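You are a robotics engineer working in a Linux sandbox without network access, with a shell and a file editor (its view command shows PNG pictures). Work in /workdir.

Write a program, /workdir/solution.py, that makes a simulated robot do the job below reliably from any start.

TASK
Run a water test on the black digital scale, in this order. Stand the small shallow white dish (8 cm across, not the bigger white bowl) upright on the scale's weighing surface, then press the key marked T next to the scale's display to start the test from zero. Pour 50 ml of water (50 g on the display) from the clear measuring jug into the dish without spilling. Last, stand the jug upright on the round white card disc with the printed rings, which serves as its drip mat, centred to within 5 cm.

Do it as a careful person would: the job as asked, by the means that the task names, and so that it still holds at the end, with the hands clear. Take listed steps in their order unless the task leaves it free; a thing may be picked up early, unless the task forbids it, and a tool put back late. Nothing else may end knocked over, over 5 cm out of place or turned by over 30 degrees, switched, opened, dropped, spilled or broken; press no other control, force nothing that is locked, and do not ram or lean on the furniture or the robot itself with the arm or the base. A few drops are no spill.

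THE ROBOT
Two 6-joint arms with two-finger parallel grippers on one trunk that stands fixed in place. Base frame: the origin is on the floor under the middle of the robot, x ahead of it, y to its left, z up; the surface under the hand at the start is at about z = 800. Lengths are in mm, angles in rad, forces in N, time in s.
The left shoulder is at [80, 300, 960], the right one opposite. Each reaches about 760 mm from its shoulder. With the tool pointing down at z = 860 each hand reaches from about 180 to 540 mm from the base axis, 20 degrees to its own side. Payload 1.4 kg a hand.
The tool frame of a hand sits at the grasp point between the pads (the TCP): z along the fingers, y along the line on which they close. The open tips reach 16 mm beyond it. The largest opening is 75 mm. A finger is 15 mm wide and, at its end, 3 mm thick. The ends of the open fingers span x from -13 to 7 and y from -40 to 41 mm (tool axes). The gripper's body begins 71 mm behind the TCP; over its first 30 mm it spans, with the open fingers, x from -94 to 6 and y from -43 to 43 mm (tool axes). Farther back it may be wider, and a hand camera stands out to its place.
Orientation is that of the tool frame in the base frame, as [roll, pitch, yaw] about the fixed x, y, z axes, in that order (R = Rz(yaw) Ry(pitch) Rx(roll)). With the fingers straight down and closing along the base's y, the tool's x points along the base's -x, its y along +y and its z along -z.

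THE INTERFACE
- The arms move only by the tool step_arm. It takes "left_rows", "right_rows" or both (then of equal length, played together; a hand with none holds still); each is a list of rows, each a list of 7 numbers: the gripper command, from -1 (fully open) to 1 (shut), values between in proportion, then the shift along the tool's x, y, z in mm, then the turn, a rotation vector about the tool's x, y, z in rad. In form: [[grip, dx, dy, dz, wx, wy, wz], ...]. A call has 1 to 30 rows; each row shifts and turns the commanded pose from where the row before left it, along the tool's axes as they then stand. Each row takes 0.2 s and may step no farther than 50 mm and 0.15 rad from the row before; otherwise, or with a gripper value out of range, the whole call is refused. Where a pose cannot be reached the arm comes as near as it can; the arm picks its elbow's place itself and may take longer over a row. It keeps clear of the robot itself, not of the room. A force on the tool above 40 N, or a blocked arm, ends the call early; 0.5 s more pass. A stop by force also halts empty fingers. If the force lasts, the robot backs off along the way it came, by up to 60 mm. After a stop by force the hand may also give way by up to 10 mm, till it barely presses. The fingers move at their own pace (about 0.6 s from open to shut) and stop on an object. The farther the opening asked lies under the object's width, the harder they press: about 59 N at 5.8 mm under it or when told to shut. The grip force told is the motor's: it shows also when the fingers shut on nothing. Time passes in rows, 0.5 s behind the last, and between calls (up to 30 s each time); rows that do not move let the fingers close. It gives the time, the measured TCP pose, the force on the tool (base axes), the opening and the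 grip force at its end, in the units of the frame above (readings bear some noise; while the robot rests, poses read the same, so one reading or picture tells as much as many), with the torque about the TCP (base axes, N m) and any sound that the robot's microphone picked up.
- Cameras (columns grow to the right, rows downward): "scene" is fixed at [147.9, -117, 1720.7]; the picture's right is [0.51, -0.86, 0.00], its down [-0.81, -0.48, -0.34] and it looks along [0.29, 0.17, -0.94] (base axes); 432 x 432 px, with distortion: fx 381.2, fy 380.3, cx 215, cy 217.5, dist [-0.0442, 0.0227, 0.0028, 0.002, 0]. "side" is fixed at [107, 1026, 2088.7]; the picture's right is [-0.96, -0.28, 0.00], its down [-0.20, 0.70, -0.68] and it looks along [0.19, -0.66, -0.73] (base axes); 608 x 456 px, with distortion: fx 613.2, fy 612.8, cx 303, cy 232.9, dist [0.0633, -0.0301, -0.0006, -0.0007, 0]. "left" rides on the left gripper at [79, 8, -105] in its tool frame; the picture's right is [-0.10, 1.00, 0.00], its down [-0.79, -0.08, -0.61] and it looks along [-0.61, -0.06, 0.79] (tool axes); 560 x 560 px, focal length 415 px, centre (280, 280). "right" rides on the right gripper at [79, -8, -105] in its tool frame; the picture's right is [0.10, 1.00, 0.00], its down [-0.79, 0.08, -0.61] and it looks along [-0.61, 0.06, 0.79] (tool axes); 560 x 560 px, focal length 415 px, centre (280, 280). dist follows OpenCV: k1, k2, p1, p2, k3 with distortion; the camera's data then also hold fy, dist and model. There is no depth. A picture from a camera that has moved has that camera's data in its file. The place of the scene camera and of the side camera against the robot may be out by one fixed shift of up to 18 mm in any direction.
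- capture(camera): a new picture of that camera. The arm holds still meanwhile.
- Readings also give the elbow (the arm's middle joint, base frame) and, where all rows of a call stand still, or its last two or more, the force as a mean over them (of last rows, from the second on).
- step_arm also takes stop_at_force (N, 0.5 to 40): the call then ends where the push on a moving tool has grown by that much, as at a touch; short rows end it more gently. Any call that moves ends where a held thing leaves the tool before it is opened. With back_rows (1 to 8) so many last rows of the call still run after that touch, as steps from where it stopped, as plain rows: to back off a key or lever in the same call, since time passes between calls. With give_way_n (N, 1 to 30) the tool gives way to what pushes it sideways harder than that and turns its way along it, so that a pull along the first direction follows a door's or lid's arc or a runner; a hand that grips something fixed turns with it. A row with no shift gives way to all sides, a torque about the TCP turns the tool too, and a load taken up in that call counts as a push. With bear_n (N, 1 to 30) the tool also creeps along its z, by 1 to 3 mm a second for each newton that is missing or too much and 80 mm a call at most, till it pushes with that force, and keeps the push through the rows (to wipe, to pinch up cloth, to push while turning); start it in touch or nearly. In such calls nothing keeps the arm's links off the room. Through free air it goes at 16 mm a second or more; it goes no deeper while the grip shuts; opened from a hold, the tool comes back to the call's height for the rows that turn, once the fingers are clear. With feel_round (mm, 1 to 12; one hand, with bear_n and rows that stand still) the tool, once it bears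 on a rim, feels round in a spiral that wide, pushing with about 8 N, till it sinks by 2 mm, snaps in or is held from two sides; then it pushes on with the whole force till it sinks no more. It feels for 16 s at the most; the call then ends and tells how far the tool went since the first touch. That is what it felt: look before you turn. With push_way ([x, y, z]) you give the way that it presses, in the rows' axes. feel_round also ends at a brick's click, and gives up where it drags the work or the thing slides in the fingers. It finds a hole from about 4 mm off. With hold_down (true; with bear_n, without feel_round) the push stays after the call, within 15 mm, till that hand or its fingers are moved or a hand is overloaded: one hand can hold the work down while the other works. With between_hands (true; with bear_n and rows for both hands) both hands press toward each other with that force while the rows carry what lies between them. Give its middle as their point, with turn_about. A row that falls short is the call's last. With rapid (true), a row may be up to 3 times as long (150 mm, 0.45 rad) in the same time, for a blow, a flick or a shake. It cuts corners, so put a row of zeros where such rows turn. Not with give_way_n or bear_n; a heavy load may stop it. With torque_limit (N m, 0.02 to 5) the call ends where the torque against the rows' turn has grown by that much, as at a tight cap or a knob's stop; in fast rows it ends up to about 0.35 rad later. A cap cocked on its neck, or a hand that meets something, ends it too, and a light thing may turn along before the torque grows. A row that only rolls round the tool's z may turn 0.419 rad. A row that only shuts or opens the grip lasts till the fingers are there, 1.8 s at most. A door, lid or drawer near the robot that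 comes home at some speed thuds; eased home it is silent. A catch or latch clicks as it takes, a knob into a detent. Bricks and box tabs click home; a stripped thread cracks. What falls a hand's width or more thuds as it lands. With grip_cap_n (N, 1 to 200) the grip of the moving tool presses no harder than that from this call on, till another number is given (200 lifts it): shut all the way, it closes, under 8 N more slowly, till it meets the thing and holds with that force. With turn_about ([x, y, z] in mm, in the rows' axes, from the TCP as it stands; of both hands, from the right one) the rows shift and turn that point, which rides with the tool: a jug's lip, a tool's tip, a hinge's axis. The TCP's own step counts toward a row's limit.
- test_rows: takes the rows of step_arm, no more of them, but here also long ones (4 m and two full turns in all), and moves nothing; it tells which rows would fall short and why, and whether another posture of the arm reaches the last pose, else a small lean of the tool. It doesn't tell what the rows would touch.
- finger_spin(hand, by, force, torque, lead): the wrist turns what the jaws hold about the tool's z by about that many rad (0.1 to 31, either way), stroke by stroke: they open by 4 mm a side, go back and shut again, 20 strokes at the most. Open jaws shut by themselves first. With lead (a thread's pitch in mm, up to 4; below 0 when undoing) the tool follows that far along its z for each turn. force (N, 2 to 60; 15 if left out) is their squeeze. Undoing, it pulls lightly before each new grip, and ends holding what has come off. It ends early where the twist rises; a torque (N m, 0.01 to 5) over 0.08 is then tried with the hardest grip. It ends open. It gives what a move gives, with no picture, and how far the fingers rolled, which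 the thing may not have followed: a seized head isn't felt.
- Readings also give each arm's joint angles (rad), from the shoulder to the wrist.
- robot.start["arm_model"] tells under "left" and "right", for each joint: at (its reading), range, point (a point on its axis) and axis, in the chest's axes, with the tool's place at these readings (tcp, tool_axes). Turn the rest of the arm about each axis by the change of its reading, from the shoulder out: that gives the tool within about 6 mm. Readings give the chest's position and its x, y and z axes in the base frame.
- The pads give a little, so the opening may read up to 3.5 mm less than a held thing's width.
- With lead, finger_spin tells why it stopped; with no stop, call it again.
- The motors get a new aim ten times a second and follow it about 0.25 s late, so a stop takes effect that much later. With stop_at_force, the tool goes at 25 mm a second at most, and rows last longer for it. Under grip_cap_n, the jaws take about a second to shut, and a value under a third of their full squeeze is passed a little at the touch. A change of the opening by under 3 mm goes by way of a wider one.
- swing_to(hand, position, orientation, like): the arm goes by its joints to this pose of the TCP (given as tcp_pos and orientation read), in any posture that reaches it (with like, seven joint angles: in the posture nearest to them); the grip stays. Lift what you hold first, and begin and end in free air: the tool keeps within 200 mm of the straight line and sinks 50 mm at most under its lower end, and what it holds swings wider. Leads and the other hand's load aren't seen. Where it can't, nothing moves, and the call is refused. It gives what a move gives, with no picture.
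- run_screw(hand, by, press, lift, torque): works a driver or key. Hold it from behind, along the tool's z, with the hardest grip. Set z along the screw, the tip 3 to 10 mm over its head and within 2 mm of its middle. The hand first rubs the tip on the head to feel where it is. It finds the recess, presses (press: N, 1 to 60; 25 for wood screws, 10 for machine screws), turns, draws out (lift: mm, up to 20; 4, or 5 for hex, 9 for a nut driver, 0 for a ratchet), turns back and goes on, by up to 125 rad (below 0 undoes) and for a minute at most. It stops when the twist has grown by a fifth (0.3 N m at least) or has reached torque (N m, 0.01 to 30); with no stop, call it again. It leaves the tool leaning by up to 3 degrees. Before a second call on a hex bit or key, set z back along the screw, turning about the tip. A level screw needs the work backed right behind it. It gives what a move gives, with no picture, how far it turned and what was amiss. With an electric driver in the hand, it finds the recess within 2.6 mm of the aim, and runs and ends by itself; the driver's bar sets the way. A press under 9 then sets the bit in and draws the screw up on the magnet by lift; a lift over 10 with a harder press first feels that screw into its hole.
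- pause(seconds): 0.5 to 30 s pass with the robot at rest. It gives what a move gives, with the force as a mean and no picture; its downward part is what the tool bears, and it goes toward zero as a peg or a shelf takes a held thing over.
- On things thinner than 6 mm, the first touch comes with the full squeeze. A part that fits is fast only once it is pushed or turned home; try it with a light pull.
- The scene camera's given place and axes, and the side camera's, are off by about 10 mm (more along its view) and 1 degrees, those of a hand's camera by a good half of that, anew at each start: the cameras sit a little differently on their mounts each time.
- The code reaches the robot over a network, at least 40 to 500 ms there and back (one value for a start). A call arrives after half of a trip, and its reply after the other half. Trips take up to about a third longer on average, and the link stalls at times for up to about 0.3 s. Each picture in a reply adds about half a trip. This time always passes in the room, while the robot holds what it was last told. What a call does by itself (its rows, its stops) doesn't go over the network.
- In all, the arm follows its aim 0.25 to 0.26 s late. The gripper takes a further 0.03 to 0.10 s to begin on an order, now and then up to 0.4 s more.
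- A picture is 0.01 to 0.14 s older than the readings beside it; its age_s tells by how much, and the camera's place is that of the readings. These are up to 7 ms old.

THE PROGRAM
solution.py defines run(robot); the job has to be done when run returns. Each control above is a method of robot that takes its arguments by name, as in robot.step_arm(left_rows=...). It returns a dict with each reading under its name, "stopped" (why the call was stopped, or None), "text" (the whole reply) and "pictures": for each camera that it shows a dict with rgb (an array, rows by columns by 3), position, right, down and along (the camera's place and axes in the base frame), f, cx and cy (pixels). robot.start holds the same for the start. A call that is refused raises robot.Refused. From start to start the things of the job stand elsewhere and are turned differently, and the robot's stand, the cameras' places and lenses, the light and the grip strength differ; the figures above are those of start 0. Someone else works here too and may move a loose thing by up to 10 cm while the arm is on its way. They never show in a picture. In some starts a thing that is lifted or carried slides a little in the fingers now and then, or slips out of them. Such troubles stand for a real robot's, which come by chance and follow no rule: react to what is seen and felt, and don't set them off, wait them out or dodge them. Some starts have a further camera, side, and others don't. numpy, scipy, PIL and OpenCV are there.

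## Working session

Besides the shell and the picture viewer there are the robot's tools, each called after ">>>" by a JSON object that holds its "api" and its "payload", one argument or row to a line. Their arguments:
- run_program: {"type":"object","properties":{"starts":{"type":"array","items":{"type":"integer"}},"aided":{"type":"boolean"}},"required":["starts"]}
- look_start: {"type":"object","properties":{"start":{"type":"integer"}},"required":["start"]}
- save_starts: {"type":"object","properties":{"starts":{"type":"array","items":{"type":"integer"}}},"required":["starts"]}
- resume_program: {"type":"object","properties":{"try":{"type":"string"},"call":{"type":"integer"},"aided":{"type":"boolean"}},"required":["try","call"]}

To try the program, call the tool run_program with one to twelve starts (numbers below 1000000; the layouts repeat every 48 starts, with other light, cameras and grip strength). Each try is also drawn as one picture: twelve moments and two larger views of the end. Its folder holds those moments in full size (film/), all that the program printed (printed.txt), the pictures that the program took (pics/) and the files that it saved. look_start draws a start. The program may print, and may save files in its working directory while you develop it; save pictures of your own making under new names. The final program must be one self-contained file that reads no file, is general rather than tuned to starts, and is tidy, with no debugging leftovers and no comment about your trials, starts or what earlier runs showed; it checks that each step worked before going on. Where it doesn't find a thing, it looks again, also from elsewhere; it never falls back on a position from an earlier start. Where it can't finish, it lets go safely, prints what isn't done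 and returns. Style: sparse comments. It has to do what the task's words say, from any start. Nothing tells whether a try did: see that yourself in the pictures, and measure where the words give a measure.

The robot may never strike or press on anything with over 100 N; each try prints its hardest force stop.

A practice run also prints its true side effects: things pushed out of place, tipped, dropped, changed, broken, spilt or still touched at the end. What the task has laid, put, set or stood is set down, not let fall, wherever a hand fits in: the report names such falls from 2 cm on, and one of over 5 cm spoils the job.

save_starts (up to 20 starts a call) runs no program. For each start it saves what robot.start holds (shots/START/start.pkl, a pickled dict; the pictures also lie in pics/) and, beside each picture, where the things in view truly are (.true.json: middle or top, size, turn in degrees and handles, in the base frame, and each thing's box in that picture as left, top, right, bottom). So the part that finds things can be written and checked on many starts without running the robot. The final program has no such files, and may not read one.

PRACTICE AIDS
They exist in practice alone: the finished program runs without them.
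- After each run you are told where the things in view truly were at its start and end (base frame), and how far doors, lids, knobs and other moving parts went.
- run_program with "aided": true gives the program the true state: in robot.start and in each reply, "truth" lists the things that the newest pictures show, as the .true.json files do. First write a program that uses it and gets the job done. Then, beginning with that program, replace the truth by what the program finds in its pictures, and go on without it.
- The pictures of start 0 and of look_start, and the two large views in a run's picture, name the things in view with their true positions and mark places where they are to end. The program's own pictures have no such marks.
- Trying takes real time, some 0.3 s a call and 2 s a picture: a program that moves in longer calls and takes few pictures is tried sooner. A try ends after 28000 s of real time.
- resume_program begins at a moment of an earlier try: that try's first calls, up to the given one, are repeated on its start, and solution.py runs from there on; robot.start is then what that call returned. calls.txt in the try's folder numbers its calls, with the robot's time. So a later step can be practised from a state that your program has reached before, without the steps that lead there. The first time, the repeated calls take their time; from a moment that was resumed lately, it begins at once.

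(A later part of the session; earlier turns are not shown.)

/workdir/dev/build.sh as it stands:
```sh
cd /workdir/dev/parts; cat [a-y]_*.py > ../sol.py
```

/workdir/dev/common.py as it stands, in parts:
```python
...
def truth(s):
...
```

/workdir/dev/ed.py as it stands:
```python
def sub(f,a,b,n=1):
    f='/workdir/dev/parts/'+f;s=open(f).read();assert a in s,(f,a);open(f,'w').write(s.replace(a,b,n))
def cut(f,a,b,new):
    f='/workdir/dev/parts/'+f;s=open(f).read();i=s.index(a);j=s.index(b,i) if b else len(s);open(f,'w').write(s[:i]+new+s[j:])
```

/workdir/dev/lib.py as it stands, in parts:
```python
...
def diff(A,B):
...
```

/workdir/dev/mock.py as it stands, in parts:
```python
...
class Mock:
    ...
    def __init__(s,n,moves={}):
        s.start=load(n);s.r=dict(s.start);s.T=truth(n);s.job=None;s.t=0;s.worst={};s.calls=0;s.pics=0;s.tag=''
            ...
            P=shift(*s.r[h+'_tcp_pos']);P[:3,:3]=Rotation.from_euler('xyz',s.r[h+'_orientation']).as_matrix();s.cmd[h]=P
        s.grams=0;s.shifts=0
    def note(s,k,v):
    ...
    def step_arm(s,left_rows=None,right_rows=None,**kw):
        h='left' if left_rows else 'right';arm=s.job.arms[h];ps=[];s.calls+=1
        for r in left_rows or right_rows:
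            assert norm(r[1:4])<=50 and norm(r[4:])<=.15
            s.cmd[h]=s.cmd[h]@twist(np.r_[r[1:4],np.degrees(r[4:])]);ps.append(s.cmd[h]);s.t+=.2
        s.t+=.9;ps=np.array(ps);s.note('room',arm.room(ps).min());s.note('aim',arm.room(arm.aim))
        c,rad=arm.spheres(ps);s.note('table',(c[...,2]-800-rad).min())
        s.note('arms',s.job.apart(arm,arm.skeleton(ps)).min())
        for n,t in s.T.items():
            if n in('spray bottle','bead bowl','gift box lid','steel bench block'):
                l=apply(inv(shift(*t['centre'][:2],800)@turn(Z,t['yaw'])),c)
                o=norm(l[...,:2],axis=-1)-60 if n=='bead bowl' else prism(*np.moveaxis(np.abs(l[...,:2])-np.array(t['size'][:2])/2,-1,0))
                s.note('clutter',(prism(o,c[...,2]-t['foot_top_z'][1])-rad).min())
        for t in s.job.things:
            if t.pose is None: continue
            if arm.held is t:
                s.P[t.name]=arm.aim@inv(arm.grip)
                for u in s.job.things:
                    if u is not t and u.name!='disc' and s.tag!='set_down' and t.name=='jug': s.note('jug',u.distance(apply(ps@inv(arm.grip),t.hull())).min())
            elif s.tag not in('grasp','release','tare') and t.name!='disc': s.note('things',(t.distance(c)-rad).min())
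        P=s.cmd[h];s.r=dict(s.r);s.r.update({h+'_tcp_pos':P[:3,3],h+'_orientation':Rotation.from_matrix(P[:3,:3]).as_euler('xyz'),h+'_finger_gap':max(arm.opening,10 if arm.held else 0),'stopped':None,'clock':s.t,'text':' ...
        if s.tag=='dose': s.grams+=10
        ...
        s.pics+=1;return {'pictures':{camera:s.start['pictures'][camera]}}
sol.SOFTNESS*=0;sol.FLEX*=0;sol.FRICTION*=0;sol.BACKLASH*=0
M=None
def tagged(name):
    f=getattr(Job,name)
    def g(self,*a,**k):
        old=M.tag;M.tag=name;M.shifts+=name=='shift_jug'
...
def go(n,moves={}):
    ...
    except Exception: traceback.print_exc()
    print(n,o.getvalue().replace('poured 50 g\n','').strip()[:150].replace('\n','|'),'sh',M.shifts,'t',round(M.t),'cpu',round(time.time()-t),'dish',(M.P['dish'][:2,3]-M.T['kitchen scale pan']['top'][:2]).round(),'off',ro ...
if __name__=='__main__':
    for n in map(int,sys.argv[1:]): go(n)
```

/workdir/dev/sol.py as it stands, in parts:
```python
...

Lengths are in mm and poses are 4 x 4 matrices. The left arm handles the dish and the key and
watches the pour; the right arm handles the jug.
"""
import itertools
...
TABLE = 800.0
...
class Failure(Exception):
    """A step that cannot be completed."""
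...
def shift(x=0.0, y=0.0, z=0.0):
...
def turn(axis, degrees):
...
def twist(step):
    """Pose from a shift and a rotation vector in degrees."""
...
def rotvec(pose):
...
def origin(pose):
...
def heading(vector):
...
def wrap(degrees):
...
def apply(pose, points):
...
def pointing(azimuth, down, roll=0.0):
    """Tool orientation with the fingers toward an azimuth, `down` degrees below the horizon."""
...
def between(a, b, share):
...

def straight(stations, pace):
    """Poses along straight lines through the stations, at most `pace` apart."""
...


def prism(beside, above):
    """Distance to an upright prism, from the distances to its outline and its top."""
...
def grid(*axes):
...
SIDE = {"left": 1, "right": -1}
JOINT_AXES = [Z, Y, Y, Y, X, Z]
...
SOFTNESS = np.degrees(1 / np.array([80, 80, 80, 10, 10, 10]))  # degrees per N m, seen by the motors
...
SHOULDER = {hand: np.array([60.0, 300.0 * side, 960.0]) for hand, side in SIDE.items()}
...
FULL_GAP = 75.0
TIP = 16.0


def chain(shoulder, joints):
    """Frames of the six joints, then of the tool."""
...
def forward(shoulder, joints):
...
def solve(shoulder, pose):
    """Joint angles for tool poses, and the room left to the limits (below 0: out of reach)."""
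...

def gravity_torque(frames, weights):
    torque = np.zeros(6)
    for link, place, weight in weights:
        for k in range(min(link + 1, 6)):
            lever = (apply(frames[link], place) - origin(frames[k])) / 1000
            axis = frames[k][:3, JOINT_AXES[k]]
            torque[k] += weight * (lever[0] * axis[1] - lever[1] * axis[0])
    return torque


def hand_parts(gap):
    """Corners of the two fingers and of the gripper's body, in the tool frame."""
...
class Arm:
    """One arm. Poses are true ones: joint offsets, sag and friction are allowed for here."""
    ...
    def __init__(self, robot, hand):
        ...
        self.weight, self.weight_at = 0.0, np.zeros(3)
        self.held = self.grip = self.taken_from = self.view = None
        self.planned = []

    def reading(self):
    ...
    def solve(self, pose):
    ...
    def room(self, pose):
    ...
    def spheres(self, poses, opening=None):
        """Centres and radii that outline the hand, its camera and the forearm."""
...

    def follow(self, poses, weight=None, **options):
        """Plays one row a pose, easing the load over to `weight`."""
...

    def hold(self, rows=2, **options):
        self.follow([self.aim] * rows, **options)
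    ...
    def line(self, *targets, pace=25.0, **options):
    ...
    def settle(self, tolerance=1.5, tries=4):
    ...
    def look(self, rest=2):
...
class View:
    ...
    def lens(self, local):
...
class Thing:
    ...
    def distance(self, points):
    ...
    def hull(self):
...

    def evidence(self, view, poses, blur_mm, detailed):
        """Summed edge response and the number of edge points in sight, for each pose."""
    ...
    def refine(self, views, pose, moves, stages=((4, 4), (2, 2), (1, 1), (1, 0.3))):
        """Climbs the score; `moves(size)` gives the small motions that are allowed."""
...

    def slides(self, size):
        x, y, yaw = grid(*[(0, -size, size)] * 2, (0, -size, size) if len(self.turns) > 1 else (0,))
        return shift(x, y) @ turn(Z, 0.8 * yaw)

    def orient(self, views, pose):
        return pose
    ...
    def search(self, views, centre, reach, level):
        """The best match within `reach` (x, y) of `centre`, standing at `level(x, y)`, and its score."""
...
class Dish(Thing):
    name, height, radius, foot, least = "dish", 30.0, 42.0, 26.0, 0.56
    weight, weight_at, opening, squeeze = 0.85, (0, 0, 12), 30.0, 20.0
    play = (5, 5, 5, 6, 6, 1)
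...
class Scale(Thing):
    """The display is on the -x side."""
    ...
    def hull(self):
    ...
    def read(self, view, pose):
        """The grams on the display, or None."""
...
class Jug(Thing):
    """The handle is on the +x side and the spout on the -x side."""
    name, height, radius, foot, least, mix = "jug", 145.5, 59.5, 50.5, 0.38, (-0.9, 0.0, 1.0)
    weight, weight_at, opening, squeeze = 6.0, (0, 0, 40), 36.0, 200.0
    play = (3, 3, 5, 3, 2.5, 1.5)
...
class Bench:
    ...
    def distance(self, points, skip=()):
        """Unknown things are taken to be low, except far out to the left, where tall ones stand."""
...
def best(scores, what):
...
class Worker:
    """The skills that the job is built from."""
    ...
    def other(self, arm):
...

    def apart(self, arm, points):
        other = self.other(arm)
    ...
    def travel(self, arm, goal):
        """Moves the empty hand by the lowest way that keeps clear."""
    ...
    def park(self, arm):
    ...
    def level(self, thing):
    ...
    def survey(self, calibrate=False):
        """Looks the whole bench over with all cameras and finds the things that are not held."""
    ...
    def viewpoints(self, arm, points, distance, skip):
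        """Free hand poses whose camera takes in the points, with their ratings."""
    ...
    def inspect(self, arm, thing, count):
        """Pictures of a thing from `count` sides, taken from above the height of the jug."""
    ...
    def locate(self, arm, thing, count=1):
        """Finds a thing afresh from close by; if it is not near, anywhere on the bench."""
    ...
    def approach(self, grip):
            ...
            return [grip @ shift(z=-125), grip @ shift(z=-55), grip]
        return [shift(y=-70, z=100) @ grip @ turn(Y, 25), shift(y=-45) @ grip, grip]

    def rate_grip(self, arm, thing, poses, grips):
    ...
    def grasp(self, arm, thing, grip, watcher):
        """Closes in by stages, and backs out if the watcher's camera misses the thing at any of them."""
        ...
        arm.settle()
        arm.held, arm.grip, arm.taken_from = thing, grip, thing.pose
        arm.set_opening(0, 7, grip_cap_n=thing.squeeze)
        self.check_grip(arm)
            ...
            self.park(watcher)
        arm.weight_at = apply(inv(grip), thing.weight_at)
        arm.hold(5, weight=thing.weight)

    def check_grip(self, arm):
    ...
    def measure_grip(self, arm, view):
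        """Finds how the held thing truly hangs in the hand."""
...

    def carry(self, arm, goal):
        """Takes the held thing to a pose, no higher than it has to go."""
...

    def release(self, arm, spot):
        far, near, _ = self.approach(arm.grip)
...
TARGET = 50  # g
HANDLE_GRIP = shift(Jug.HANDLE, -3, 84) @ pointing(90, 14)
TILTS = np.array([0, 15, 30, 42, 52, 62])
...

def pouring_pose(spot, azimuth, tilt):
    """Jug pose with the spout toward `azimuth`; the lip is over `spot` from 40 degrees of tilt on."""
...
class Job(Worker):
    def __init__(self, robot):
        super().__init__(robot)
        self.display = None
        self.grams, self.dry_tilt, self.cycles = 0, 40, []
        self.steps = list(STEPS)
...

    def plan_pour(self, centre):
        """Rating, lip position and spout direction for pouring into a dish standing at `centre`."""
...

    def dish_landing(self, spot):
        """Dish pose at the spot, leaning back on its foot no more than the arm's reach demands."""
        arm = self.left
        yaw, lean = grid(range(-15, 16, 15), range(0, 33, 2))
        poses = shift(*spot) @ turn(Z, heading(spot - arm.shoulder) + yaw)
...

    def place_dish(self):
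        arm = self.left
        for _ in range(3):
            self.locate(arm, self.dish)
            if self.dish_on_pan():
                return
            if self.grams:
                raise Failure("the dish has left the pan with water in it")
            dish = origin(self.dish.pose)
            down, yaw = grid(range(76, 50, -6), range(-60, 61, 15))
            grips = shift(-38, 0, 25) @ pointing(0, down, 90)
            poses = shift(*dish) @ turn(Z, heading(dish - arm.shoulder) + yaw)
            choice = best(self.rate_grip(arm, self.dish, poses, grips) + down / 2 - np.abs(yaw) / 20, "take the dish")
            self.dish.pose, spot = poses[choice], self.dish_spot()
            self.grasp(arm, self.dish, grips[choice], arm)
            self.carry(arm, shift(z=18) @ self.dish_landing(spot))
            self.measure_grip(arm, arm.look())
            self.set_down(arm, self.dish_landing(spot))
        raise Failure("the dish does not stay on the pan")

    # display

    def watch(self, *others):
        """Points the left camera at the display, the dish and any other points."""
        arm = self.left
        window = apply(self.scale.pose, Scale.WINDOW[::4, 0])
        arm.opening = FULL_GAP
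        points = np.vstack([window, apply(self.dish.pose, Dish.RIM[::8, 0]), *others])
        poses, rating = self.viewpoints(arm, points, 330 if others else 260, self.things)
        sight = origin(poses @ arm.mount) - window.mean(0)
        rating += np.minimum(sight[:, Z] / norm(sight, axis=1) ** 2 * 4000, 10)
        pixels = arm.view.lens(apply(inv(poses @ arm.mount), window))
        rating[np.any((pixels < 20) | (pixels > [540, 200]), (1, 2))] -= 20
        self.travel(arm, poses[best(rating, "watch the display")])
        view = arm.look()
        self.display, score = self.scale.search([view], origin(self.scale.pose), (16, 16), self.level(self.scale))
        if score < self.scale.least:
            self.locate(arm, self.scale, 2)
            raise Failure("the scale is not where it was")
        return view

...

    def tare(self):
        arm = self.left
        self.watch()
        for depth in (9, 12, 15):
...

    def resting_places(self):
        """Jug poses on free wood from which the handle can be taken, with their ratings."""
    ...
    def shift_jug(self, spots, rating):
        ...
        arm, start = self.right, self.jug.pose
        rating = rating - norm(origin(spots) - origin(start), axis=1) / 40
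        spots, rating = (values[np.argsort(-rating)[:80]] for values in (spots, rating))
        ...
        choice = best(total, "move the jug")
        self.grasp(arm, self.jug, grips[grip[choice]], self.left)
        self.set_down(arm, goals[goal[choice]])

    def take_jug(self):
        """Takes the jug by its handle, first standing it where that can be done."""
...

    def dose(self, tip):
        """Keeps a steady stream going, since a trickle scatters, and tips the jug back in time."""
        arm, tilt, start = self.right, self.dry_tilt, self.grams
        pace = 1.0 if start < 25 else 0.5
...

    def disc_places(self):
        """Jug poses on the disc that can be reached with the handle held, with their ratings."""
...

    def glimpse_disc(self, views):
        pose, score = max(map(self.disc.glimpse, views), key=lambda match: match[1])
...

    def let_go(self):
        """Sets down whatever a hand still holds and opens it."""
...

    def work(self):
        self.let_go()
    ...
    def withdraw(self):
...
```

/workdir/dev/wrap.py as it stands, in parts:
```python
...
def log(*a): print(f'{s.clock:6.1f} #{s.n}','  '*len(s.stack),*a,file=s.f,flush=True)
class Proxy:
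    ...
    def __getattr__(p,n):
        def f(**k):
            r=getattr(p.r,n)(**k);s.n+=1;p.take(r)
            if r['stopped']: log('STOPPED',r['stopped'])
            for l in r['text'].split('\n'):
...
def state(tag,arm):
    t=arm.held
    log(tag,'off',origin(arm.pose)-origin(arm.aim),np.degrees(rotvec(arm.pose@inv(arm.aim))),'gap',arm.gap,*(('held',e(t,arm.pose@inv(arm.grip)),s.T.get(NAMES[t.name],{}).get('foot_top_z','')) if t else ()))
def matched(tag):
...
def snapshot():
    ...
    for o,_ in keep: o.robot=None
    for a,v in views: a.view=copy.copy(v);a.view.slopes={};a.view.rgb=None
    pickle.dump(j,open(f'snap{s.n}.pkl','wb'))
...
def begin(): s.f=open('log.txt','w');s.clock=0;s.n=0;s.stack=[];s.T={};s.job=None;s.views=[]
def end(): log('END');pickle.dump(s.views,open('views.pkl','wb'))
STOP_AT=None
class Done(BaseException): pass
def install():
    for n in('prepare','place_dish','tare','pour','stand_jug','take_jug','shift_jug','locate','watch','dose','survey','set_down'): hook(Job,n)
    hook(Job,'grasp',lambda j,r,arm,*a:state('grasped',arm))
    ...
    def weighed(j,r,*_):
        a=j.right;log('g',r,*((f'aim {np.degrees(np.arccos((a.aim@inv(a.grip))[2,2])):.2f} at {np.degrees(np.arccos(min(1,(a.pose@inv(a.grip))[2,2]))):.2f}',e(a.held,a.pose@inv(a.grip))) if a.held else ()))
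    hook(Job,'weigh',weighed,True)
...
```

```bash
cd /workdir/dev; cp sol.py good_038.py; cp -r parts parts_038; python3 - <<'E'
from ed import *
sub('a_geometry.py','''Lengths are in mm and poses are 4 x 4 matrices. The left arm handles the dish and the key and
watches the pour; the right arm handles the jug.
''','''Lengths are in mm and poses are 4 x 4 matrices. The left arm handles the dish and the key. One arm
pours while the other's camera reads the display.
''')
cut('a_geometry.py','def straight','def prism','''def straight(stations, pace, degrees=4.0):
    """Poses along straight lines through the stations, at most `pace` and `degrees` apart."""
    poses = []
    for a, b in zip(stations, stations[1:]):
        count = int(max(norm(origin(b) - origin(a)) / pace, np.degrees(norm(rotvec(inv(a) @ b))) / degrees)) + 1
        poses += [between(a, b, (k + 1) / count) for k in range(count)]
    return np.array(poses)


''')
sub('b_arm.py','''TIP = 16.0
''','''TIP = 16.0
ROWS = 30  # in one call
SAFE_SAG = 43.0  # a call that ends with the tool much farther under its command counts as blocked
''')
cut('b_arm.py','def gravity_torque','def hand_parts','''def gravity_torque(frames, weights):
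    torque = np.zeros(frames[-1].shape[:-2] + (6,))
    for link, place, weight in weights:
        for k in range(min(link + 1, 6)):
            lever = (apply(frames[link], place) - origin(frames[k])) / 1000
            torque[..., k] += weight * np.cross(lever, frames[k][..., :3, JOINT_AXES[k]])[..., Z]
    return torque


''')
sub('b_arm.py','''        self.held = self.grip = self.taken_from = self.view = None
        self.planned = []''','''        self.held = self.grip = self.taken_from = self.view = None
        self.lifted, self.planned = False, []''')
cut('b_arm.py','    def follow(','    def hold(','''    def sag(self, poses, thing, grip):
        """How far a held thing pulls the tool from its command."""
        joints = self.solve(poses)
        load = gravity_torque(chain(self.shoulder, joints), [(6, apply(inv(grip), thing.weight_at), thing.weight)])
        return norm(origin(forward(self.shoulder, joints - SOFTNESS * load)) - origin(poses), axis=-1)

    def follow(self, poses, weights=None, **options):
        """Plays one row a pose; `weights` tells what the hand bears at each."""
        rows = []
        for pose, weight in zip(poses, [self.weight] * len(poses) if weights is None else weights):
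            command = self.command(pose, weight)
            stations = np.array([self.sent, *straight([self.sent, command], 48, 8.3)])
            for step in inv(stations[:-1]) @ stations[1:]:
                rows.append([1 - 2 * self.opening / FULL_GAP, *origin(step).tolist(), *rotvec(step).tolist()])
            self.sent, self.aim, self.weight = command, pose, weight
        for first in range(0, len(rows), ROWS):
            self.reply = self.robot.step_arm(**{self.hand + "_rows": rows[first:first + ROWS]}, **options)
            if self.reply["stopped"]:
                self.recover()
                break
        if self.held:
            self.held.pose = self.aim @ inv(self.grip)
        if self.reply["stopped"]:
            raise Failure(f"the {self.hand} arm was stopped: {self.reply['stopped']}")

    def recover(self):
        """A stop resets the command to where the tool was; a load has since pulled the tool lower."""
        joints = solve(SHOULDER[self.hand], self.reading())[0]
        weights = np.linspace(0, self.weight * (self.gap > 1.5), 9)
        load = gravity_torque(chain(self.shoulder, joints), [(6, self.weight_at, 1)])
        commands = forward(SHOULDER[self.hand], joints - np.outer(weights, SOFTNESS * load))
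        choice = np.argmin(np.abs(commands[:, 2, 3] - self.reading()[2, 3] - self.aim[2, 3] + self.pose[2, 3]))
        self.sent, self.weight, self.aim = commands[choice], weights[choice], self.pose
        self.wanted, self.trim, self.sense = self.joints - self.offset, np.zeros(6), np.zeros(6)

''')
sub('f_robot.py','''    def apart(self''','''    def nearest(self, thing):
        return self.left if origin(thing.pose)[Y] > 0 else self.right

    def apart(self''')
sub('f_robot.py','''        return [shift(y=-70, z=100) @ grip @ turn(Y, 25), shift(y=-45) @ grip, grip]''','''        back = -np.sign(grip[Y, Z])
        return [shift(y=70 * back, z=100) @ grip @ turn(Y, 25), shift(y=45 * back) @ grip, grip]''')
sub('f_robot.py','''        arm.held, arm.grip, arm.taken_from = thing, grip, thing.pose
''','''        arm.held, arm.grip, arm.taken_from, arm.lifted = thing, grip, thing.pose, False
        arm.weight_at = apply(inv(grip), thing.weight_at)
''')
sub('f_robot.py','''        arm.weight_at = apply(inv(grip), thing.weight_at)
        arm.hold(5, weight=thing.weight)
''','')
cut('f_robot.py','    def carry(','    def release(','''    def lowest_way(self, arm, ends):
        """The two ends, raised until the held thing can go straight from one to the other."""
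        thing, routes = arm.held, []
        for height in TABLE + np.array([20, 32, 44, 60, 80, 110, 175]):
            stops = [shift(z=max(height - end[2, 3], 0)) @ end for end in ends]
            poses = straight(stops, 15)
            clearance = min(self.bench.distance(apply(poses, thing.hull()), [thing, self.disc]).min(),
                            self.clearance(arm, poses @ arm.grip, [thing]).min())
            routes.append((min(clearance, thing.berth) + 10 * min(arm.room(poses @ arm.grip).min(), 0), stops))
        return max(routes, key=lambda route: route[0])[1]

    def carry(self, arm, goal, land=False):
        """Takes up the held thing's weight and brings it to a pose; in one call, if it sags much on the way."""
        thing, start = arm.held, arm.aim @ inv(arm.grip)
        first, last = self.lowest_way(arm, [thing.carried(start), thing.carried(goal)])
        loading = np.linspace(arm.weight, thing.weight, 5 if arm.weight < thing.weight else 1)[1:]
        unloading = np.linspace(thing.weight, 0, 5 if land else 1)[1:]
        for haste in np.arange(1, 2.8, 0.1):
            way = np.concatenate([straight(leg, pace * haste, 2.8 * haste) for leg, pace in
                                  (([start, first], 6), ([first, last], 13), ([last, goal], 6))]) @ arm.grip
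            if len(loading) + len(way) + len(unloading) <= ROWS or arm.sag(way, thing, arm.grip).max() < SAFE_SAG:
                break
        arm.lifted = True
        arm.follow([arm.aim] * len(loading) + list(way) + [way[-1]] * len(unloading),
                   np.r_[loading, [thing.weight] * len(way), unloading])
        self.check_grip(arm)

    def set_down(self, arm, spot):
        self.carry(arm, shift(z=-2) @ spot, land=True)
        self.release(arm, spot)

''')
sub('d_things.py','''    def evidence(self''','''    def carried(self, pose):
        """How it is held on its way to or from a pose."""
        return pose

    def evidence(self''')
sub('d_things.py','''weight, weight_at, opening, squeeze = 0.85, (0, 0, 12), 30.0, 20.0''','''weight, weight_at, opening, squeeze, berth = 0.85, (0, 0, 12), 30.0, 20.0, 12.0''')
sub('d_things.py','''weight, weight_at, opening, squeeze = 6.0, (0, 0, 40), 36.0, 200.0''','''weight, weight_at, opening, squeeze, berth = 6.0, (0, 0, 40), 36.0, 200.0, 20.0''')
sub('d_things.py','''    def slides(self, size):
        x, y, yaw = grid(*[(0, -size, size)] * 3)
        return shift(x, y) @ turn(Z, 0.8 * yaw)

''','''    def carried(self, pose):
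        return shift(*origin(pose)[:2], apply(pose, self.hull())[:, Z].min()) @ turn(Z, heading(pose[:3, 0]))

    def slides(self, size):
        x, y, yaw = grid(*[(0, -size, size)] * 3)
        return shift(x, y) @ turn(Z, 0.8 * yaw)

''')
E
cat > parts/g_job.py.new <<'E'
E
rm parts/g_job.py.new; python3 - <<'E'
import sys; sys.path.insert(0,'/workdir/dev')
from ed import *
f='g_job.py'
cut(f,'HANDLE_GRIP =','def pouring_pose','''HANDLE_GRIPS = {hand: shift(Jug.HANDLE, 3 * side, 84) @ pointing(-90 * side, 14) for hand, side in SIDE.items()}
TILTS = np.array([0, 15, 30, 42, 52, 62])
GRAMS_A_DEGREE = 20
STEPS = {"prepare": "finding the things", "place_dish": "standing the dish on the scale", "tare": "pressing T",
         "pour": "pouring 50 g", "stand_jug": "standing the jug on its mat", "review": "the final check"}


''')
sub(f,'''        self.display = None
''','''        self.display = self.watcher = self.pourer = self.dish_goal = None
''')
cut(f,'    def plan_pour','    def dish_landing','''    def plan_pour(self, arm, centre):
        """Rating, lip position and spout direction for pouring into a dish standing at `centre`."""
        across, short = grid(np.arange(30, 61, 2.5), range(0, 17, 4))
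        azimuth, grip = heading(centre - arm.shoulder) - SIDE[arm.hand] * across, HANDLE_GRIPS[arm.hand]
        spots = centre + apply(turn(Z, azimuth), (1, 0, 0)) * (9 - short[:, None])
        tools = np.stack([pouring_pose(spots, azimuth, tilt) @ grip for tilt in TILTS[2:]])
        strain = np.maximum(arm.sag(tools[1], self.jug, grip) - SAFE_SAG, 0)
        rating = 1.5 * np.minimum(arm.room(tools).min(0), 7) - short / 2 - strain + across / 30
        return max(zip(rating, spots, azimuth), key=lambda plan: plan[0])

    def plan_dish(self):
        """The arm that is to pour, and a place as near the pan's middle as it can pour."""
        spots = apply(self.scale.pose @ shift(*Scale.PAN), grid(*[range(-27, 28, 9)] * 2, [0]).T)
        middle = apply(self.scale.pose, Scale.PAN)

        def rating(plan):
            arm, spot = plan
            return self.plan_pour(arm, spot)[0] - norm(spot - middle) / 5 + 25 * (arm is self.nearest(self.disc))

        return max(itertools.product(self.arms.values(), spots), key=rating)

    def dish_in_place(self):
        """On the pan, and within the pouring arm's reach while that is needed."""
        dish = origin(self.dish.pose)
        on_pan = np.abs(apply(inv(self.scale.pose), dish) - Scale.PAN).max() < 40
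        return on_pan and (self.grams > 0 or self.pourer is not None and norm(dish - self.dish_goal) < 15)

''')
cut(f,'    def place_dish','    def tare','''    def place_dish(self):
        arm = self.left
        self.park(self.right)
        for _ in range(3):
            self.locate(arm, self.dish)
            if self.dish_in_place():
                return
            dish = origin(self.dish.pose)
            down, yaw = grid(range(76, 33, -6), range(-60, 61, 15))
            grips = shift(-38, 0, 25) @ pointing(0, down, 90)
            poses = shift(*dish) @ turn(Z, heading(dish - arm.shoulder) + yaw)
            choice = best(self.rate_grip(arm, self.dish, poses, grips) + down / 2 - np.abs(yaw) / 20, "take the dish")
            self.dish.pose = poses[choice]
            self.pourer, self.dish_goal = self.plan_dish()
            self.grasp(arm, self.dish, grips[choice], arm)
            self.carry(arm, shift(z=18) @ self.dish_landing())
            arm.settle(2, 2)
            self.measure_grip(arm, arm.look())
            self.set_down(arm, self.dish_landing())
        raise Failure("the dish does not stay on the pan")

    # display

    def watch(self, arm, *others):
        """Points a hand's camera at the display, the dish and any other points."""
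        self.watcher, arm.opening = arm, FULL_GAP
        window = apply(self.scale.pose, Scale.WINDOW[::4, 0])
        points = np.vstack([window, apply(self.dish.pose, Dish.RIM[::8, 0]), *others])
        poses, rating = self.viewpoints(arm, points, 330 if others else 260, self.things)
        sight = origin(poses @ arm.mount) - window.mean(0)
        rating += np.minimum(sight[:, Z] / norm(sight, axis=1) ** 2 * 4000, 10)
        pixels = arm.view.lens(apply(inv(poses @ arm.mount), window))
        rating[np.any((pixels < 20) | (pixels > [540, 200]), (1, 2))] -= 20
        self.travel(arm, poses[best(rating, "watch the display")])
        view = arm.look()
        self.display, score = self.scale.search([view], origin(self.scale.pose), (16, 16), self.level(self.scale))
        if score < self.scale.least:
            self.locate(arm, self.scale, 2)
            raise Failure("the scale is not where it was")
        return view

    def check_dish(self, view):
        if not self.spot(self.dish, [view], 40) or not self.dish_in_place():
            self.steps[:0] = ["place_dish"] if self.grams else ["place_dish", "tare"]
            raise Failure("the dish is no longer where it was put")

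    def weigh(self, low=0, high=999):
        for _ in range(4):
            view = self.watcher.look(0)
            self.display = self.scale.refine([view], self.display, self.scale.slides, [(0.7, 0.3)])[0]
            grams = self.scale.read(view, self.display)
            if grams is not None and low <= grams <= high:
                return grams
        raise Failure("the display cannot be read")

''')
sub(f,'''    def dish_landing(self, spot):
        """Dish pose at the spot, leaning back on its foot no more than the arm's reach demands."""
        arm = self.left
''','''    def dish_landing(self):
        """Dish pose at its goal, leaning back on its foot no more than the arm's reach demands."""
        arm, spot = self.left, self.dish_goal
''')
sub(f,'self.watch()','self.watch(arm)',2)
cut(f,'    def resting_places','        rating = rating - norm(origin(spots) - origin(start)','''    def resting_places(self, arm):
        """Jug poses on free wood from which an arm can take the handle, with their ratings."""
        side, grip = SIDE[arm.hand], HANDLE_GRIPS[arm.hand]
        x, y, yaw = grid(range(400, 681, 20), range(60, 421, 20), range(50, 111, 15))
        spots = shift(x, y * side, TABLE)
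        spots = spots @ turn(Z, heading(origin(spots) - arm.shoulder) + yaw * side)
        spots = spots[(x > self.bench.front + 75) & (arm.room(spots @ grip) > 2)]
        gaps = self.bench.distance(apply(spots, self.jug.hull() * [1, 1, 0]), [self.jug]).min(1)
        spots, gaps = spots[gaps > 10], gaps[gaps > 10]
        detour = norm(origin(spots) - origin(self.scale.pose), axis=1)
        return spots, self.rate_grip(arm, self.jug, spots, grip) + np.minimum(gaps, 30) / 5 - detour / 60

    def shift_jug(self, arm, spots, rating):
        """Carries the jug by its rim to the best of the spots, or turns it part of the way."""
        start = self.jug.pose
''')
sub(f,'grips[grip[choice]], self.left)','grips[grip[choice]], self.other(arm))')
cut(f,'    def take_jug','    def dose','''    def take_jug(self, arm):
        """Takes the jug by its handle, first standing it where that can be done."""
        self.withdraw()
        grip, places = HANDLE_GRIPS[arm.hand], self.resting_places(arm)
        for _ in range(5):
            nearest = self.nearest(self.jug)
            self.park(self.other(nearest))
            self.locate(nearest, self.jug, 2)
            if nearest is arm and self.rate_grip(arm, self.jug, self.jug.pose, grip) > 9:
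                return self.grasp(arm, self.jug, grip, self.other(arm))
            self.shift_jug(nearest, *places)
        raise Failure("the jug's handle stays out of reach")

    def pour(self):
        arm, watcher = self.pourer, self.other(self.pourer)

        def tip(*tilts):
            arm.follow([pouring_pose(spot, azimuth, tilt) @ arm.grip for tilt in tilts])

        self.take_jug(arm)
        _, spot, azimuth = self.plan_pour(arm, origin(self.dish.pose))
        poses = [pouring_pose(spot, azimuth, tilt) for tilt in TILTS]
        arm.planned = list(np.array([*straight([self.jug.pose, poses[0]], 60, 20), *poses]) @ arm.grip)
        self.check_dish(self.watch(watcher, apply(poses[3], self.jug.hull()[12::2])))
        arm.planned = []
        self.carry(arm, shift(z=10) @ pouring_pose(spot, azimuth, 33))
        self.check_dish(watcher.look(0))
        self.measure_grip(arm, watcher.view)
        _, spot, azimuth = self.plan_pour(arm, origin(self.dish.pose))
        arm.line(pouring_pose(spot, azimuth, 39) @ arm.grip, pace=4)
        arm.settle(2, 2)
        self.measure_grip(arm, watcher.look(0))
        try:
            self.grams = self.weigh(self.grams - 3, self.grams + 60)
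            for _ in range(3):
                if self.grams < TARGET - 2:
                    self.dose(tip)
                    arm.hold(8)
                    self.grams = int(np.median([self.weigh(self.grams - 3) for _ in range(3)]))
        finally:
            if arm.weight == self.jug.weight:
                tip(*np.linspace(self.dry_tilt - 3, 36, 5))

''')
sub(f,'arm, tilt, start = self.right,','arm, tilt, start = self.pourer,')
cut(f,'    def disc_places','    def glimpse_disc','''    def disc_places(self, arm):
        """Jug poses on the disc that can be reached with the handle held, with their ratings."""
        disc, grip = origin(self.disc.pose), HANDLE_GRIPS[arm.hand]
        off, yaw = grid((0, -10, 10, -20, 20, -30), SIDE[arm.hand] * np.arange(40, 151, 10))
        spots = shift(*disc) @ turn(Z, heading(disc - arm.shoulder)) @ shift(off, 0, self.disc.height) @ turn(Z, yaw)
        gaps = self.bench.distance(apply(spots, self.jug.hull()), [self.jug, self.disc]).min(1)
        turns = np.abs(wrap(heading(spots[:, :3, 0]) - heading(self.jug.pose[:3, 0])))
        return spots, self.rate_grip(arm, self.jug, spots, grip) + np.minimum(gaps, 12) - np.abs(off) / 2 - turns / 40

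    def stand_jug(self):
        arm = self.nearest(self.disc)
        if not arm.held:
            self.take_jug(arm)
        self.park(self.other(arm))
        spots, rating = self.disc_places(arm)
        self.set_down(arm, spots[best(rating, "stand the jug on the disc")])
        views = self.locate(arm, self.jug, 2)
        if not self.glimpse_disc(views) and not self.glimpse_disc(self.inspect(arm, self.jug, 4)):
            self.survey()
        if norm((origin(self.jug.pose) - origin(self.disc.pose))[:2]) > 40:
            raise Failure("the jug is not on the disc")

''')
cut(f,'    def let_go','    def work','''    def review(self):
        self.withdraw()
        self.check_dish(self.watch(self.left))
        self.grams = int(np.median([self.weigh() for _ in range(3)]))

    def let_go(self):
        """Sets down whatever a hand still holds and opens it."""
        for arm in self.arms.values():
            arm.planned = []
        for arm in self.arms.values():
            if not arm.held:
                continue
            if arm.gap < 1.5:
                self.release(arm, shift(*origin(arm.held.pose)[:2], TABLE) @ turn(Z, heading(arm.held.pose[:3, 0])))
            elif not arm.lifted:
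                self.release(arm, arm.taken_from)
            else:
                self.park(self.other(arm))
                self.set_down(arm, arm.taken_from)

''')
E
sh build.sh; python3 -c "import sol"; sed -n '/def let_go/,$p' parts/g_job.py
```

```text
    def let_go(self):
        """Sets down whatever a hand still holds and opens it."""
        for arm in self.arms.values():
            arm.planned = []
        for arm in self.arms.values():
            if not arm.held:
                continue
            if arm.gap < 1.5:
                self.release(arm, shift(*origin(arm.held.pose)[:2], TABLE) @ turn(Z, heading(arm.held.pose[:3, 0])))
            elif not arm.lifted:
                self.release(arm, arm.taken_from)
            else:
                self.park(self.other(arm))
                self.set_down(arm, arm.taken_from)

    def work(self):
        self.let_go()
        while self.steps:
            getattr(self, self.steps[0])()
            self.steps.pop(0)

    def withdraw(self):
        self.let_go()
        for arm in self.arms.values():
            self.park(arm)


def run(robot):
    job = Job(robot)
    for stage, tries in ((job.work, 10), (job.withdraw, 3)):
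        for _ in range(tries):
            try:
                stage()
                break
            except (Failure, robot.Refused) as trouble:
                print(trouble)
    if abs(job.grams - TARGET) > 4 and "pour" not in job.steps:
        job.steps.append("pour")
    print(f"the display shows {job.grams} g")
    print("not done: " + ", ".join(STEPS[step] for step in job.steps) if job.steps else "done")
```

```bash
cd /workdir/dev; python3 - <<'E'
from ed import *
sub('g_job.py','range(76, 33, -6)','range(76, 45, -6)')
s=open('mock.py').read()
a=s.index("        for r in left_rows or right_rows:");b=s.index("        c,rad=arm.spheres(ps)")
s=s[:a]+'''        for r in left_rows or right_rows:
            assert norm(r[1:4])<=50 and norm(r[4:])<=.15
            s.cmd[h]=s.cmd[h]@twist(np.r_[r[1:4],np.degrees(r[4:])]);s.t+=.2
            k=int(np.argmin([norm(c-s.cmd[h]) for c,p in s.rec]));ps.append(s.rec[k][1])
        s.t+=.9;ps=np.array(ps);s.note('room',arm.room(ps).min());s.note('aim',arm.room(arm.aim))
        if arm.held: s.note('lag',-norm(origin(s.cmd[h])-origin(ps[-1])))
        if arm.held is s.job.jug and len(ps)>1: s.note('v',-norm(np.diff(origin(ps),axis=0),axis=1).max());s.note('z',-apply(ps@inv(arm.grip),s.job.jug.hull())[...,2].min(1).max()+800)
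'''+s[b:]
s=s.replace("s.grams=0;s.shifts=0","s.grams=0;s.shifts=0;s.rec=[]")
s=s.replace("                s.note('clutter',(prism(o,c[...,2]-t['foot_top_z'][1])-rad).min())\n","""                s.note('clutter',(prism(o,c[...,2]-t['foot_top_z'][1])-rad).min())
                if arm.held:
                    hp=apply(ps@inv(arm.grip),arm.held.hull());l=apply(inv(shift(*t['centre'][:2],800)@turn(Z,t['yaw'])),hp)
                    o=norm(l[...,:2],axis=-1)-60 if n=='bead bowl' else prism(*np.moveaxis(np.abs(l[...,:2])-np.array(t['size'][:2])/2,-1,0))
                    s.note('heldclut',prism(o,hp[...,2]-t['foot_top_z'][1]).min())
""")
s=s.replace("P=s.cmd[h];s.r=dict(s.r)","P=ps[-1];s.r=dict(s.r)")
s=s.replace("sol.SOFTNESS*=0;sol.FLEX*=0;sol.FRICTION*=0;sol.BACKLASH*=0","""sol.FLEX*=0;sol.FRICTION*=0;sol.BACKLASH*=0
_c=Arm.command
def command(a,p,w):
    c=_c(a,p,w);M.rec=M.rec[-150:]+[(c,p)];return c
Arm.command=command""")
s=s.replace("o.getvalue().replace('poured 50 g\\n','')","o.getvalue().replace('the display shows 50 g\\n','')").replace("'sh',M.shifts","M.job.pourer and M.job.pourer.hand[0],'sh',M.shifts")
s=s.replace("if u is not t and u.name!='disc' and s.tag!='set_down' and t.name=='jug'","if u is not t and u.name!='disc' and t.name=='jug'")
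open('mock.py','w').write(s)
s=open('wrap.py').read()
s=s.replace("            if r['stopped']: log(","""            for a in s.job.arms.values() if s.job else ():
                if n=='step_arm' and a.hand+'_rows' in k and a.held is s.job.jug and len(k[a.hand+'_rows'])<=30:
                    s.lag=norm(origin(a.sent)-r[a.hand+'_tcp_pos']);s.maxlag=max(getattr(s,'maxlag',0),s.lag*(len(k[a.hand+'_rows'])<30 or a.weight==0 or a.grip[2,2]>-.5))
            if r['stopped']: log(""")
s=s.replace("'gap',arm.gap,*(","'gap',arm.gap,f'lag {norm(origin(arm.sent)-origin(arm.reading())):.0f}',*(")
s=s.replace("a=j.right;log('g'","a=j.pourer;log('g'")
s=s.replace("def end(): log('END');","def end():\n    import resource;log('END','maxlag %.0f'%getattr(s,'maxlag',0),'rss',resource.getrusage(0).ru_maxrss//1000);")
s=s.replace("'survey','set_down')","'survey','set_down','review')")
s=s.replace("a.view=copy.copy(v);","a.view=copy.copy(v or j.left.view);")
open('wrap.py','w').write(s)
E
sh build.sh; (timeout 550 python3 mock.py $(seq 0 2 47) > o0 &  timeout 550 python3 mock.py $(seq 1 2 47) > o1; wait); cat o0 o1 | sort -n | cut -c1-230
```

```text
0 done r sh 0 t 310 cpu 4 dish [-0.  0.] off 0 room:3car aim:4 table:4gra arms:178tra clutter:109rel things:4car lag:-46car heldclut:85car v:-15car z:-44car jug:15car
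1 done r sh 1 t 359 cpu 4 dish [-9. -9.] off 0 room:4pre aim:4pre table:4gra arms:182tra clutter:92tra things:5car lag:-47car heldclut:80car v:-15car z:-44car jug:21car
2 done r sh 2 t 404 cpu 4 dish [0. 0.] off 0 room:4pre aim:4pre table:4gra arms:175tra clutter:-4pre things:6car lag:-47car heldclut:110car v:-15car z:-41car jug:13car
3 done r sh 1 t 352 cpu 4 dish [0. 0.] off 0 room:-1rel aim:-1rel table:4gra arms:172pou clutter:75car things:6car lag:-47car heldclut:31car v:-16car z:-44car jug:13car
4 done r sh 2 t 413 cpu 5 dish [-0.  0.] off 0 room:3car aim:4 table:4gra arms:175tra clutter:109rel things:4car lag:-46car heldclut:99car v:-16car z:-44car jug:15car
5 done r sh 0 t 310 cpu 3 dish [0. 0.] off 0 room:4pre aim:5 table:4gra arms:187pou clutter:89car things:6car lag:-47car heldclut:42car v:-17car z:-41car jug:13car
6 done r sh 1 t 348 cpu 4 dish [-0.  0.] off 0 room:3car aim:4 table:4gra arms:178tra clutter:90gra things:4car lag:-46car heldclut:51car v:-21car z:-44car jug:15pou
7 done r sh 1 t 362 cpu 4 dish [-10.   1.] off 0 room:4pre aim:4pre table:4gra arms:171tra clutter:75pre things:1car lag:-47car heldclut:42car v:-18car z:-44car jug:13pou
8 done r sh 0 t 308 cpu 3 dish [0. 0.] off 0 room:4pre aim:4pre table:4gra arms:178tra clutter:76car things:6car lag:-47car heldclut:28car v:-18car z:-41car jug:13car
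9 done r sh 0 t 308 cpu 3 dish [0. 0.] off 0 room:4pre aim:5 table:4gra arms:178tra clutter:128rel things:6car lag:-47car heldclut:109car v:-19car z:-41car jug:14car
10 done r sh 0 t 306 cpu 4 dish [-0.  0.] off 0 room:3car aim:3tra table:4gra arms:178tra clutter:87car things:4car lag:-46car heldclut:46car v:-18car z:-44car jug:15car
11 done r sh 1 t 353 cpu 4 dish [0. 0.] off 0 room:4pre aim:5 table:4gra arms:176tra clutter:118car things:6car lag:-47car heldclut:76car v:-15car z:-44car jug:17car
12 done r sh 1 t 348 cpu 5 dish [-0.  0.] off 0 room:3car aim:4 table:4gra arms:178tra clutter:77car things:4car lag:-46car heldclut:37car v:-14car z:-44car jug:15car
13 done r sh 2 t 413 cpu 6 dish [-28. -27.] off 0 room:2car aim:2tra table:4gra arms:174pou clutter:39pre things:3car lag:-53car heldclut:100car v:-18car z:-41car jug:30car
14 done r sh 2 t 407 cpu 6 dish [-0.  0.] off 0 room:3car aim:3tra table:4gra arms:178tra clutter:98car things:4car lag:-46car heldclut:61car v:-14car z:-44car jug:15car
15 done r sh 1 t 360 cpu 5 dish [-27. -27.] off 0 room:1rel aim:1rel table:4gra arms:176tra clutter:48pre things:6car lag:-47car heldclut:106car v:-14car z:-41car jug:31car
16 done r sh 0 t 307 cpu 4 dish [-27. -27.] off 0 room:1rel aim:1rel table:4gra arms:189tra clutter:46pre things:6car lag:-47car heldclut:160gra v:-14car z:-41car jug:31car
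17 done r sh 1 t 358 cpu 6 dish [-1.  1.] off 0 room:3car aim:3car table:4gra arms:183tra clutter:29pre things:2car lag:-46car heldclut:56car v:-14car z:-44car jug:14pou
18 done r sh 1 t 362 cpu 13 dish [-10.   1.] off 0 room:4pre aim:5 table:4gra arms:171tra clutter:77pre things:1car lag:-47car heldclut:85car v:-14car z:-44car jug:13pou
19 done r sh 1 t 371 cpu 12 dish [0. 0.] off 0 room:-1rel aim:-1rel table:4gra arms:63tra clutter:61car things:6car lag:-47car heldclut:14car v:-14car z:-44car jug:17pou
20 done r sh 2 t 405 cpu 11 dish [-0.  0.] off 0 room:3car aim:4 table:4gra arms:178tra clutter:69car things:4car lag:-46car heldclut:28car v:-20car z:-44car jug:15pou
21 done r sh 1 t 351 cpu 11 dish [-0.  0.] off 0 room:3car aim:4 table:4gra arms:178tra clutter:109rel things:4car lag:-46car heldclut:88car v:-16car z:-44car jug:15pou
22 done r sh 1 t 363 cpu 10 dish [-28. -27.] off 0 room:2car aim:3 table:4gra arms:174pou clutter:39pre things:3car lag:-53car heldclut:141car v:-16car z:-41car jug:30car
23 done l sh 3 t 503 cpu 11 dish [-0.  0.] off 0 room:4pre aim:4pre table:4gra arms:171tra clutter:115rel things:4car lag:-45car heldclut:31car v:-23car z:-44car jug:13pou
24 done r sh 1 t 351 cpu 9 dish [-0.  0.] off 0 room:3car aim:4 table:4gra arms:177tra clutter:92car things:4car lag:-46car heldclut:54car v:-17car z:-44car jug:15car
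25 done r sh 0 t 315 cpu 8 dish [-9. -9.] off 0 room:4pre aim:4tra table:4gra arms:183pou clutter:92tra things:5car lag:-47car heldclut:53car v:-17car z:-41car jug:15car
26 done r sh 1 t 359 cpu 7 dish [-0.  0.] off 0 room:3car aim:4 table:4gra arms:178tra clutter:109rel things:4car lag:-46car heldclut:86car v:-14car z:-44car jug:15car
27 done r sh 1 t 351 cpu 7 dish [0. 0.] off 0 room:4pre aim:4tra table:4gra arms:183pou clutter:82rel things:6car lag:-45car heldclut:58car v:-14car z:-41car jug:13car
28 done r sh 2 t 406 cpu 6 dish [-0.  0.] off 0 room:3car aim:4gra table:4gra arms:178tra clutter:109rel things:4car lag:-46car heldclut:79car v:-14car z:-44car jug:15car
29 done r sh 1 t 349 cpu 6 dish [-0.  0.] off 0 room:3car aim:4 table:4gra arms:178tra clutter:109rel things:4car lag:-46car heldclut:106car v:-16car z:-44car jug:15pou
30 done r sh 0 t 305 cpu 7 dish [0. 0.] off 0 room:4pre aim:5 table:4gra arms:178tra clutter:110car things:6car lag:-47car heldclut:66car v:-14car z:-41car jug:14car
31 done r sh 0 t 317 cpu 6 dish [-9. -9.] off 0 room:4pre aim:4tra table:4gra arms:183pou clutter:10pre things:5car lag:-47car heldclut:62car v:-16car z:-41car jug:15car
32 done r sh 0 t 311 cpu 10 dish [-0.  0.] off 0 room:3car aim:4 table:4gra arms:164gra clutter:105car things:4car lag:-46car heldclut:70car v:-20car z:-44car jug:15car
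33 done r sh 0 t 304 cpu 10 dish [0. 0.] off 0 room:3gra aim:3gra table:4gra arms:187pou clutter:37pre things:6car lag:-47car heldclut:127car v:-17car z:-41car jug:13car
34 done r sh 1 t 362 cpu 6 dish [-0.  0.] off 0 room:3car aim:4 table:4gra arms:178tra clutter:75car things:4car lag:-46car heldclut:35car v:-20car z:-44car jug:15pou
35 done r sh 2 t 397 cpu 9 dish [-0.  0.] off 0 room:3car aim:4 table:4gra arms:177tra clutter:87car things:4car lag:-46car heldclut:47car v:-17car z:-44car jug:15pou
36 done r sh 0 t 312 cpu 9 dish [0. 0.] off 0 room:-1rel aim:-1rel table:4gra arms:172pou clutter:67car things:6car lag:-47car heldclut:20car v:-17car z:-44car jug:17pou
37 done r sh 2 t 403 cpu 10 dish [-9. -9.] off 0 room:3tra aim:3tra table:4gra arms:177gra clutter:92tra things:5car lag:-47car heldclut:108car v:-15car z:-44car jug:19car
38 done r sh 1 t 359 cpu 11 dish [-9. -9.] off 0 room:4pre aim:4pre table:4gra arms:175gra clutter:16pre things:5car lag:-47car heldclut:26car v:-16car z:-41car jug:15car
39 done l sh 4 t 564 cpu 15 dish [-10.  10.] off 10 room:2rel aim:2rel table:4gra arms:173tra clutter:25pre things:2car lag:-47car heldclut:226gra v:-18car z:-44car jug:13pou
40 done r sh 1 t 355 cpu 9 dish [0. 0.] off 0 room:-1rel aim:-1rel table:4gra arms:172pou clutter:99rel things:6car lag:-47car heldclut:111car v:-17car z:-41car jug:13car
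41 done r sh 2 t 400 cpu 7 dish [0. 0.] off 0 room:3 aim:3 table:4gra arms:178tra clutter:113car things:6car lag:-47car heldclut:70car v:-17car z:-41car jug:14car
42 done r sh 1 t 357 cpu 7 dish [0. 0.] off 0 room:4pre aim:4pre table:4gra arms:187pou clutter:129rel things:6car lag:-47car heldclut:105car v:-17car z:-41car jug:13car
43 done r sh 1 t 355 cpu 7 dish [0. 0.] off 0 room:4pre aim:5 table:4gra arms:178tra clutter:71car things:6car lag:-47car heldclut:20car v:-14car z:-41car jug:14car
44 done r sh 1 t 367 cpu 6 dish [-0.  0.] off 0 room:3car aim:4 table:4gra arms:178tra clutter:-20pre things:4car lag:-46car heldclut:156gra v:-18car z:-44car jug:15pou
45 done r sh 1 t 346 cpu 7 dish [0. 0.] off 0 room:5 aim:5 table:4gra arms:187pou clutter:114car things:6car lag:-47car heldclut:67car v:-14car z:-41car jug:13car
46 done r sh 1 t 360 cpu 7 dish [-1.  1.] off 0 room:3car aim:3car table:4gra arms:187tra clutter:26pre things:2car lag:-46car heldclut:47car v:-15car z:-44car jug:14pou
47 done r sh 1 t 359 cpu 6 dish [-10.   1.] off 0 room:4pre aim:4pre table:4gra arms:171tra clutter:78pre things:1car lag:-47car heldclut:48car v:-16car z:-44car jug:13pou
```

```bash
cd /workdir/dev; cat > t.py <<'E'
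import mock,sol,sys
from sol import *
import inspect
tr=Worker.travel
def travel(self,arm,goal):
    a=arm.aim;mock.M.worst.pop('arms',0);tr(self,arm,goal)
    if mock.M.worst['arms'][0]<150: print([f.function for f in inspect.stack()[:8]],arm.hand,origin(a),arm.solve(a),'->',origin(goal),arm.solve(goal),mock.M.worst['arms'],'other',origin(self.other(arm).aim),self.other(arm).solve(self.other(arm).aim),len(self.other(arm).planned))
Job.travel=travel
mock.go(19)
for n in (44,2,31,38):
    T=mock.truth(n);st=mock.load(n);print(n,T['spray bottle'],st['left_tcp_pos'],np.degrees(st['left_orientation']),np.degrees(st['left_joint angles']))
E
python3 t.py
```

```text
19 ['travel', 'inspect', 'grasp', 'g', 'shift_jug', 'g', 'take_jug', 'pour'] left [ 201.4  300.  1096.9] [  0. -45. 108.  78.  -0.   0.] -> [ 149.5 -162. r sh 1 t 371 cpu 4 dish [0. 0.] off 0 room:-1rel aim:-1rel table:4gra clutter:61car things:6car lag:-47car heldclut:14car v:-14car z:-44car jug:17pou arms:477
44 {'name': 'spray bottle', 'centre': [405.0, 525.0, 935.0], 'size': [111.0, 58.0, 270.0], 'yaw': -180.0, 'tilt': 0, 'foot_top_z': [800.0, 1070.0], 'box': [349, 244, 423, 450]} [252.4, 478.2, 980.2] [-179.4   -1.3  179.6] [-36.8   6.5   0.   97.9  77.   90.3 -37.2]
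2 {'name': 'spray bottle', 'centre': [355.0, 575.0, 935.0], 'size': [111.0, 58.0, 270.0], 'yaw': -180.0, 'tilt': 0, 'foot_top_z': [800.0, 1070.0], 'box': [372, 185, 494, 387]} [239.4, 497.6, 985.7] [ 179.6   -0.2 -179.8] [-41.2   5.6   0.   97.4  76.9  90.4 -41. ]
31 {'name': 'spray bottle', 'centre': [405.0, 575.0, 935.0], 'size': [111.0, 58.0, 270.0], 'yaw': -180.0, 'tilt': 0, 'foot_top_z': [800.0, 1070.0], 'box': [357, 302, 441, 491]} [241.5, 496.7, 894.7] [ 179.5    0.9 -179.8] [-41.2   8.2   0.  115.4  55.3  89.8 -41.1]
38 {'name': 'spray bottle', 'centre': [405.0, 575.0, 935.0], 'size': [111.0, 58.0, 270.0], 'yaw': -180.0, 'tilt': 0, 'foot_top_z': [800.0, 1070.0], 'box': [373, 311, 433, 450]} [246.0, 491.3, 885.3] [ 179.7   -0.3 -179.8] [-39.6   9.9   0.  115.9  54.2  90.4 -39.3]
```

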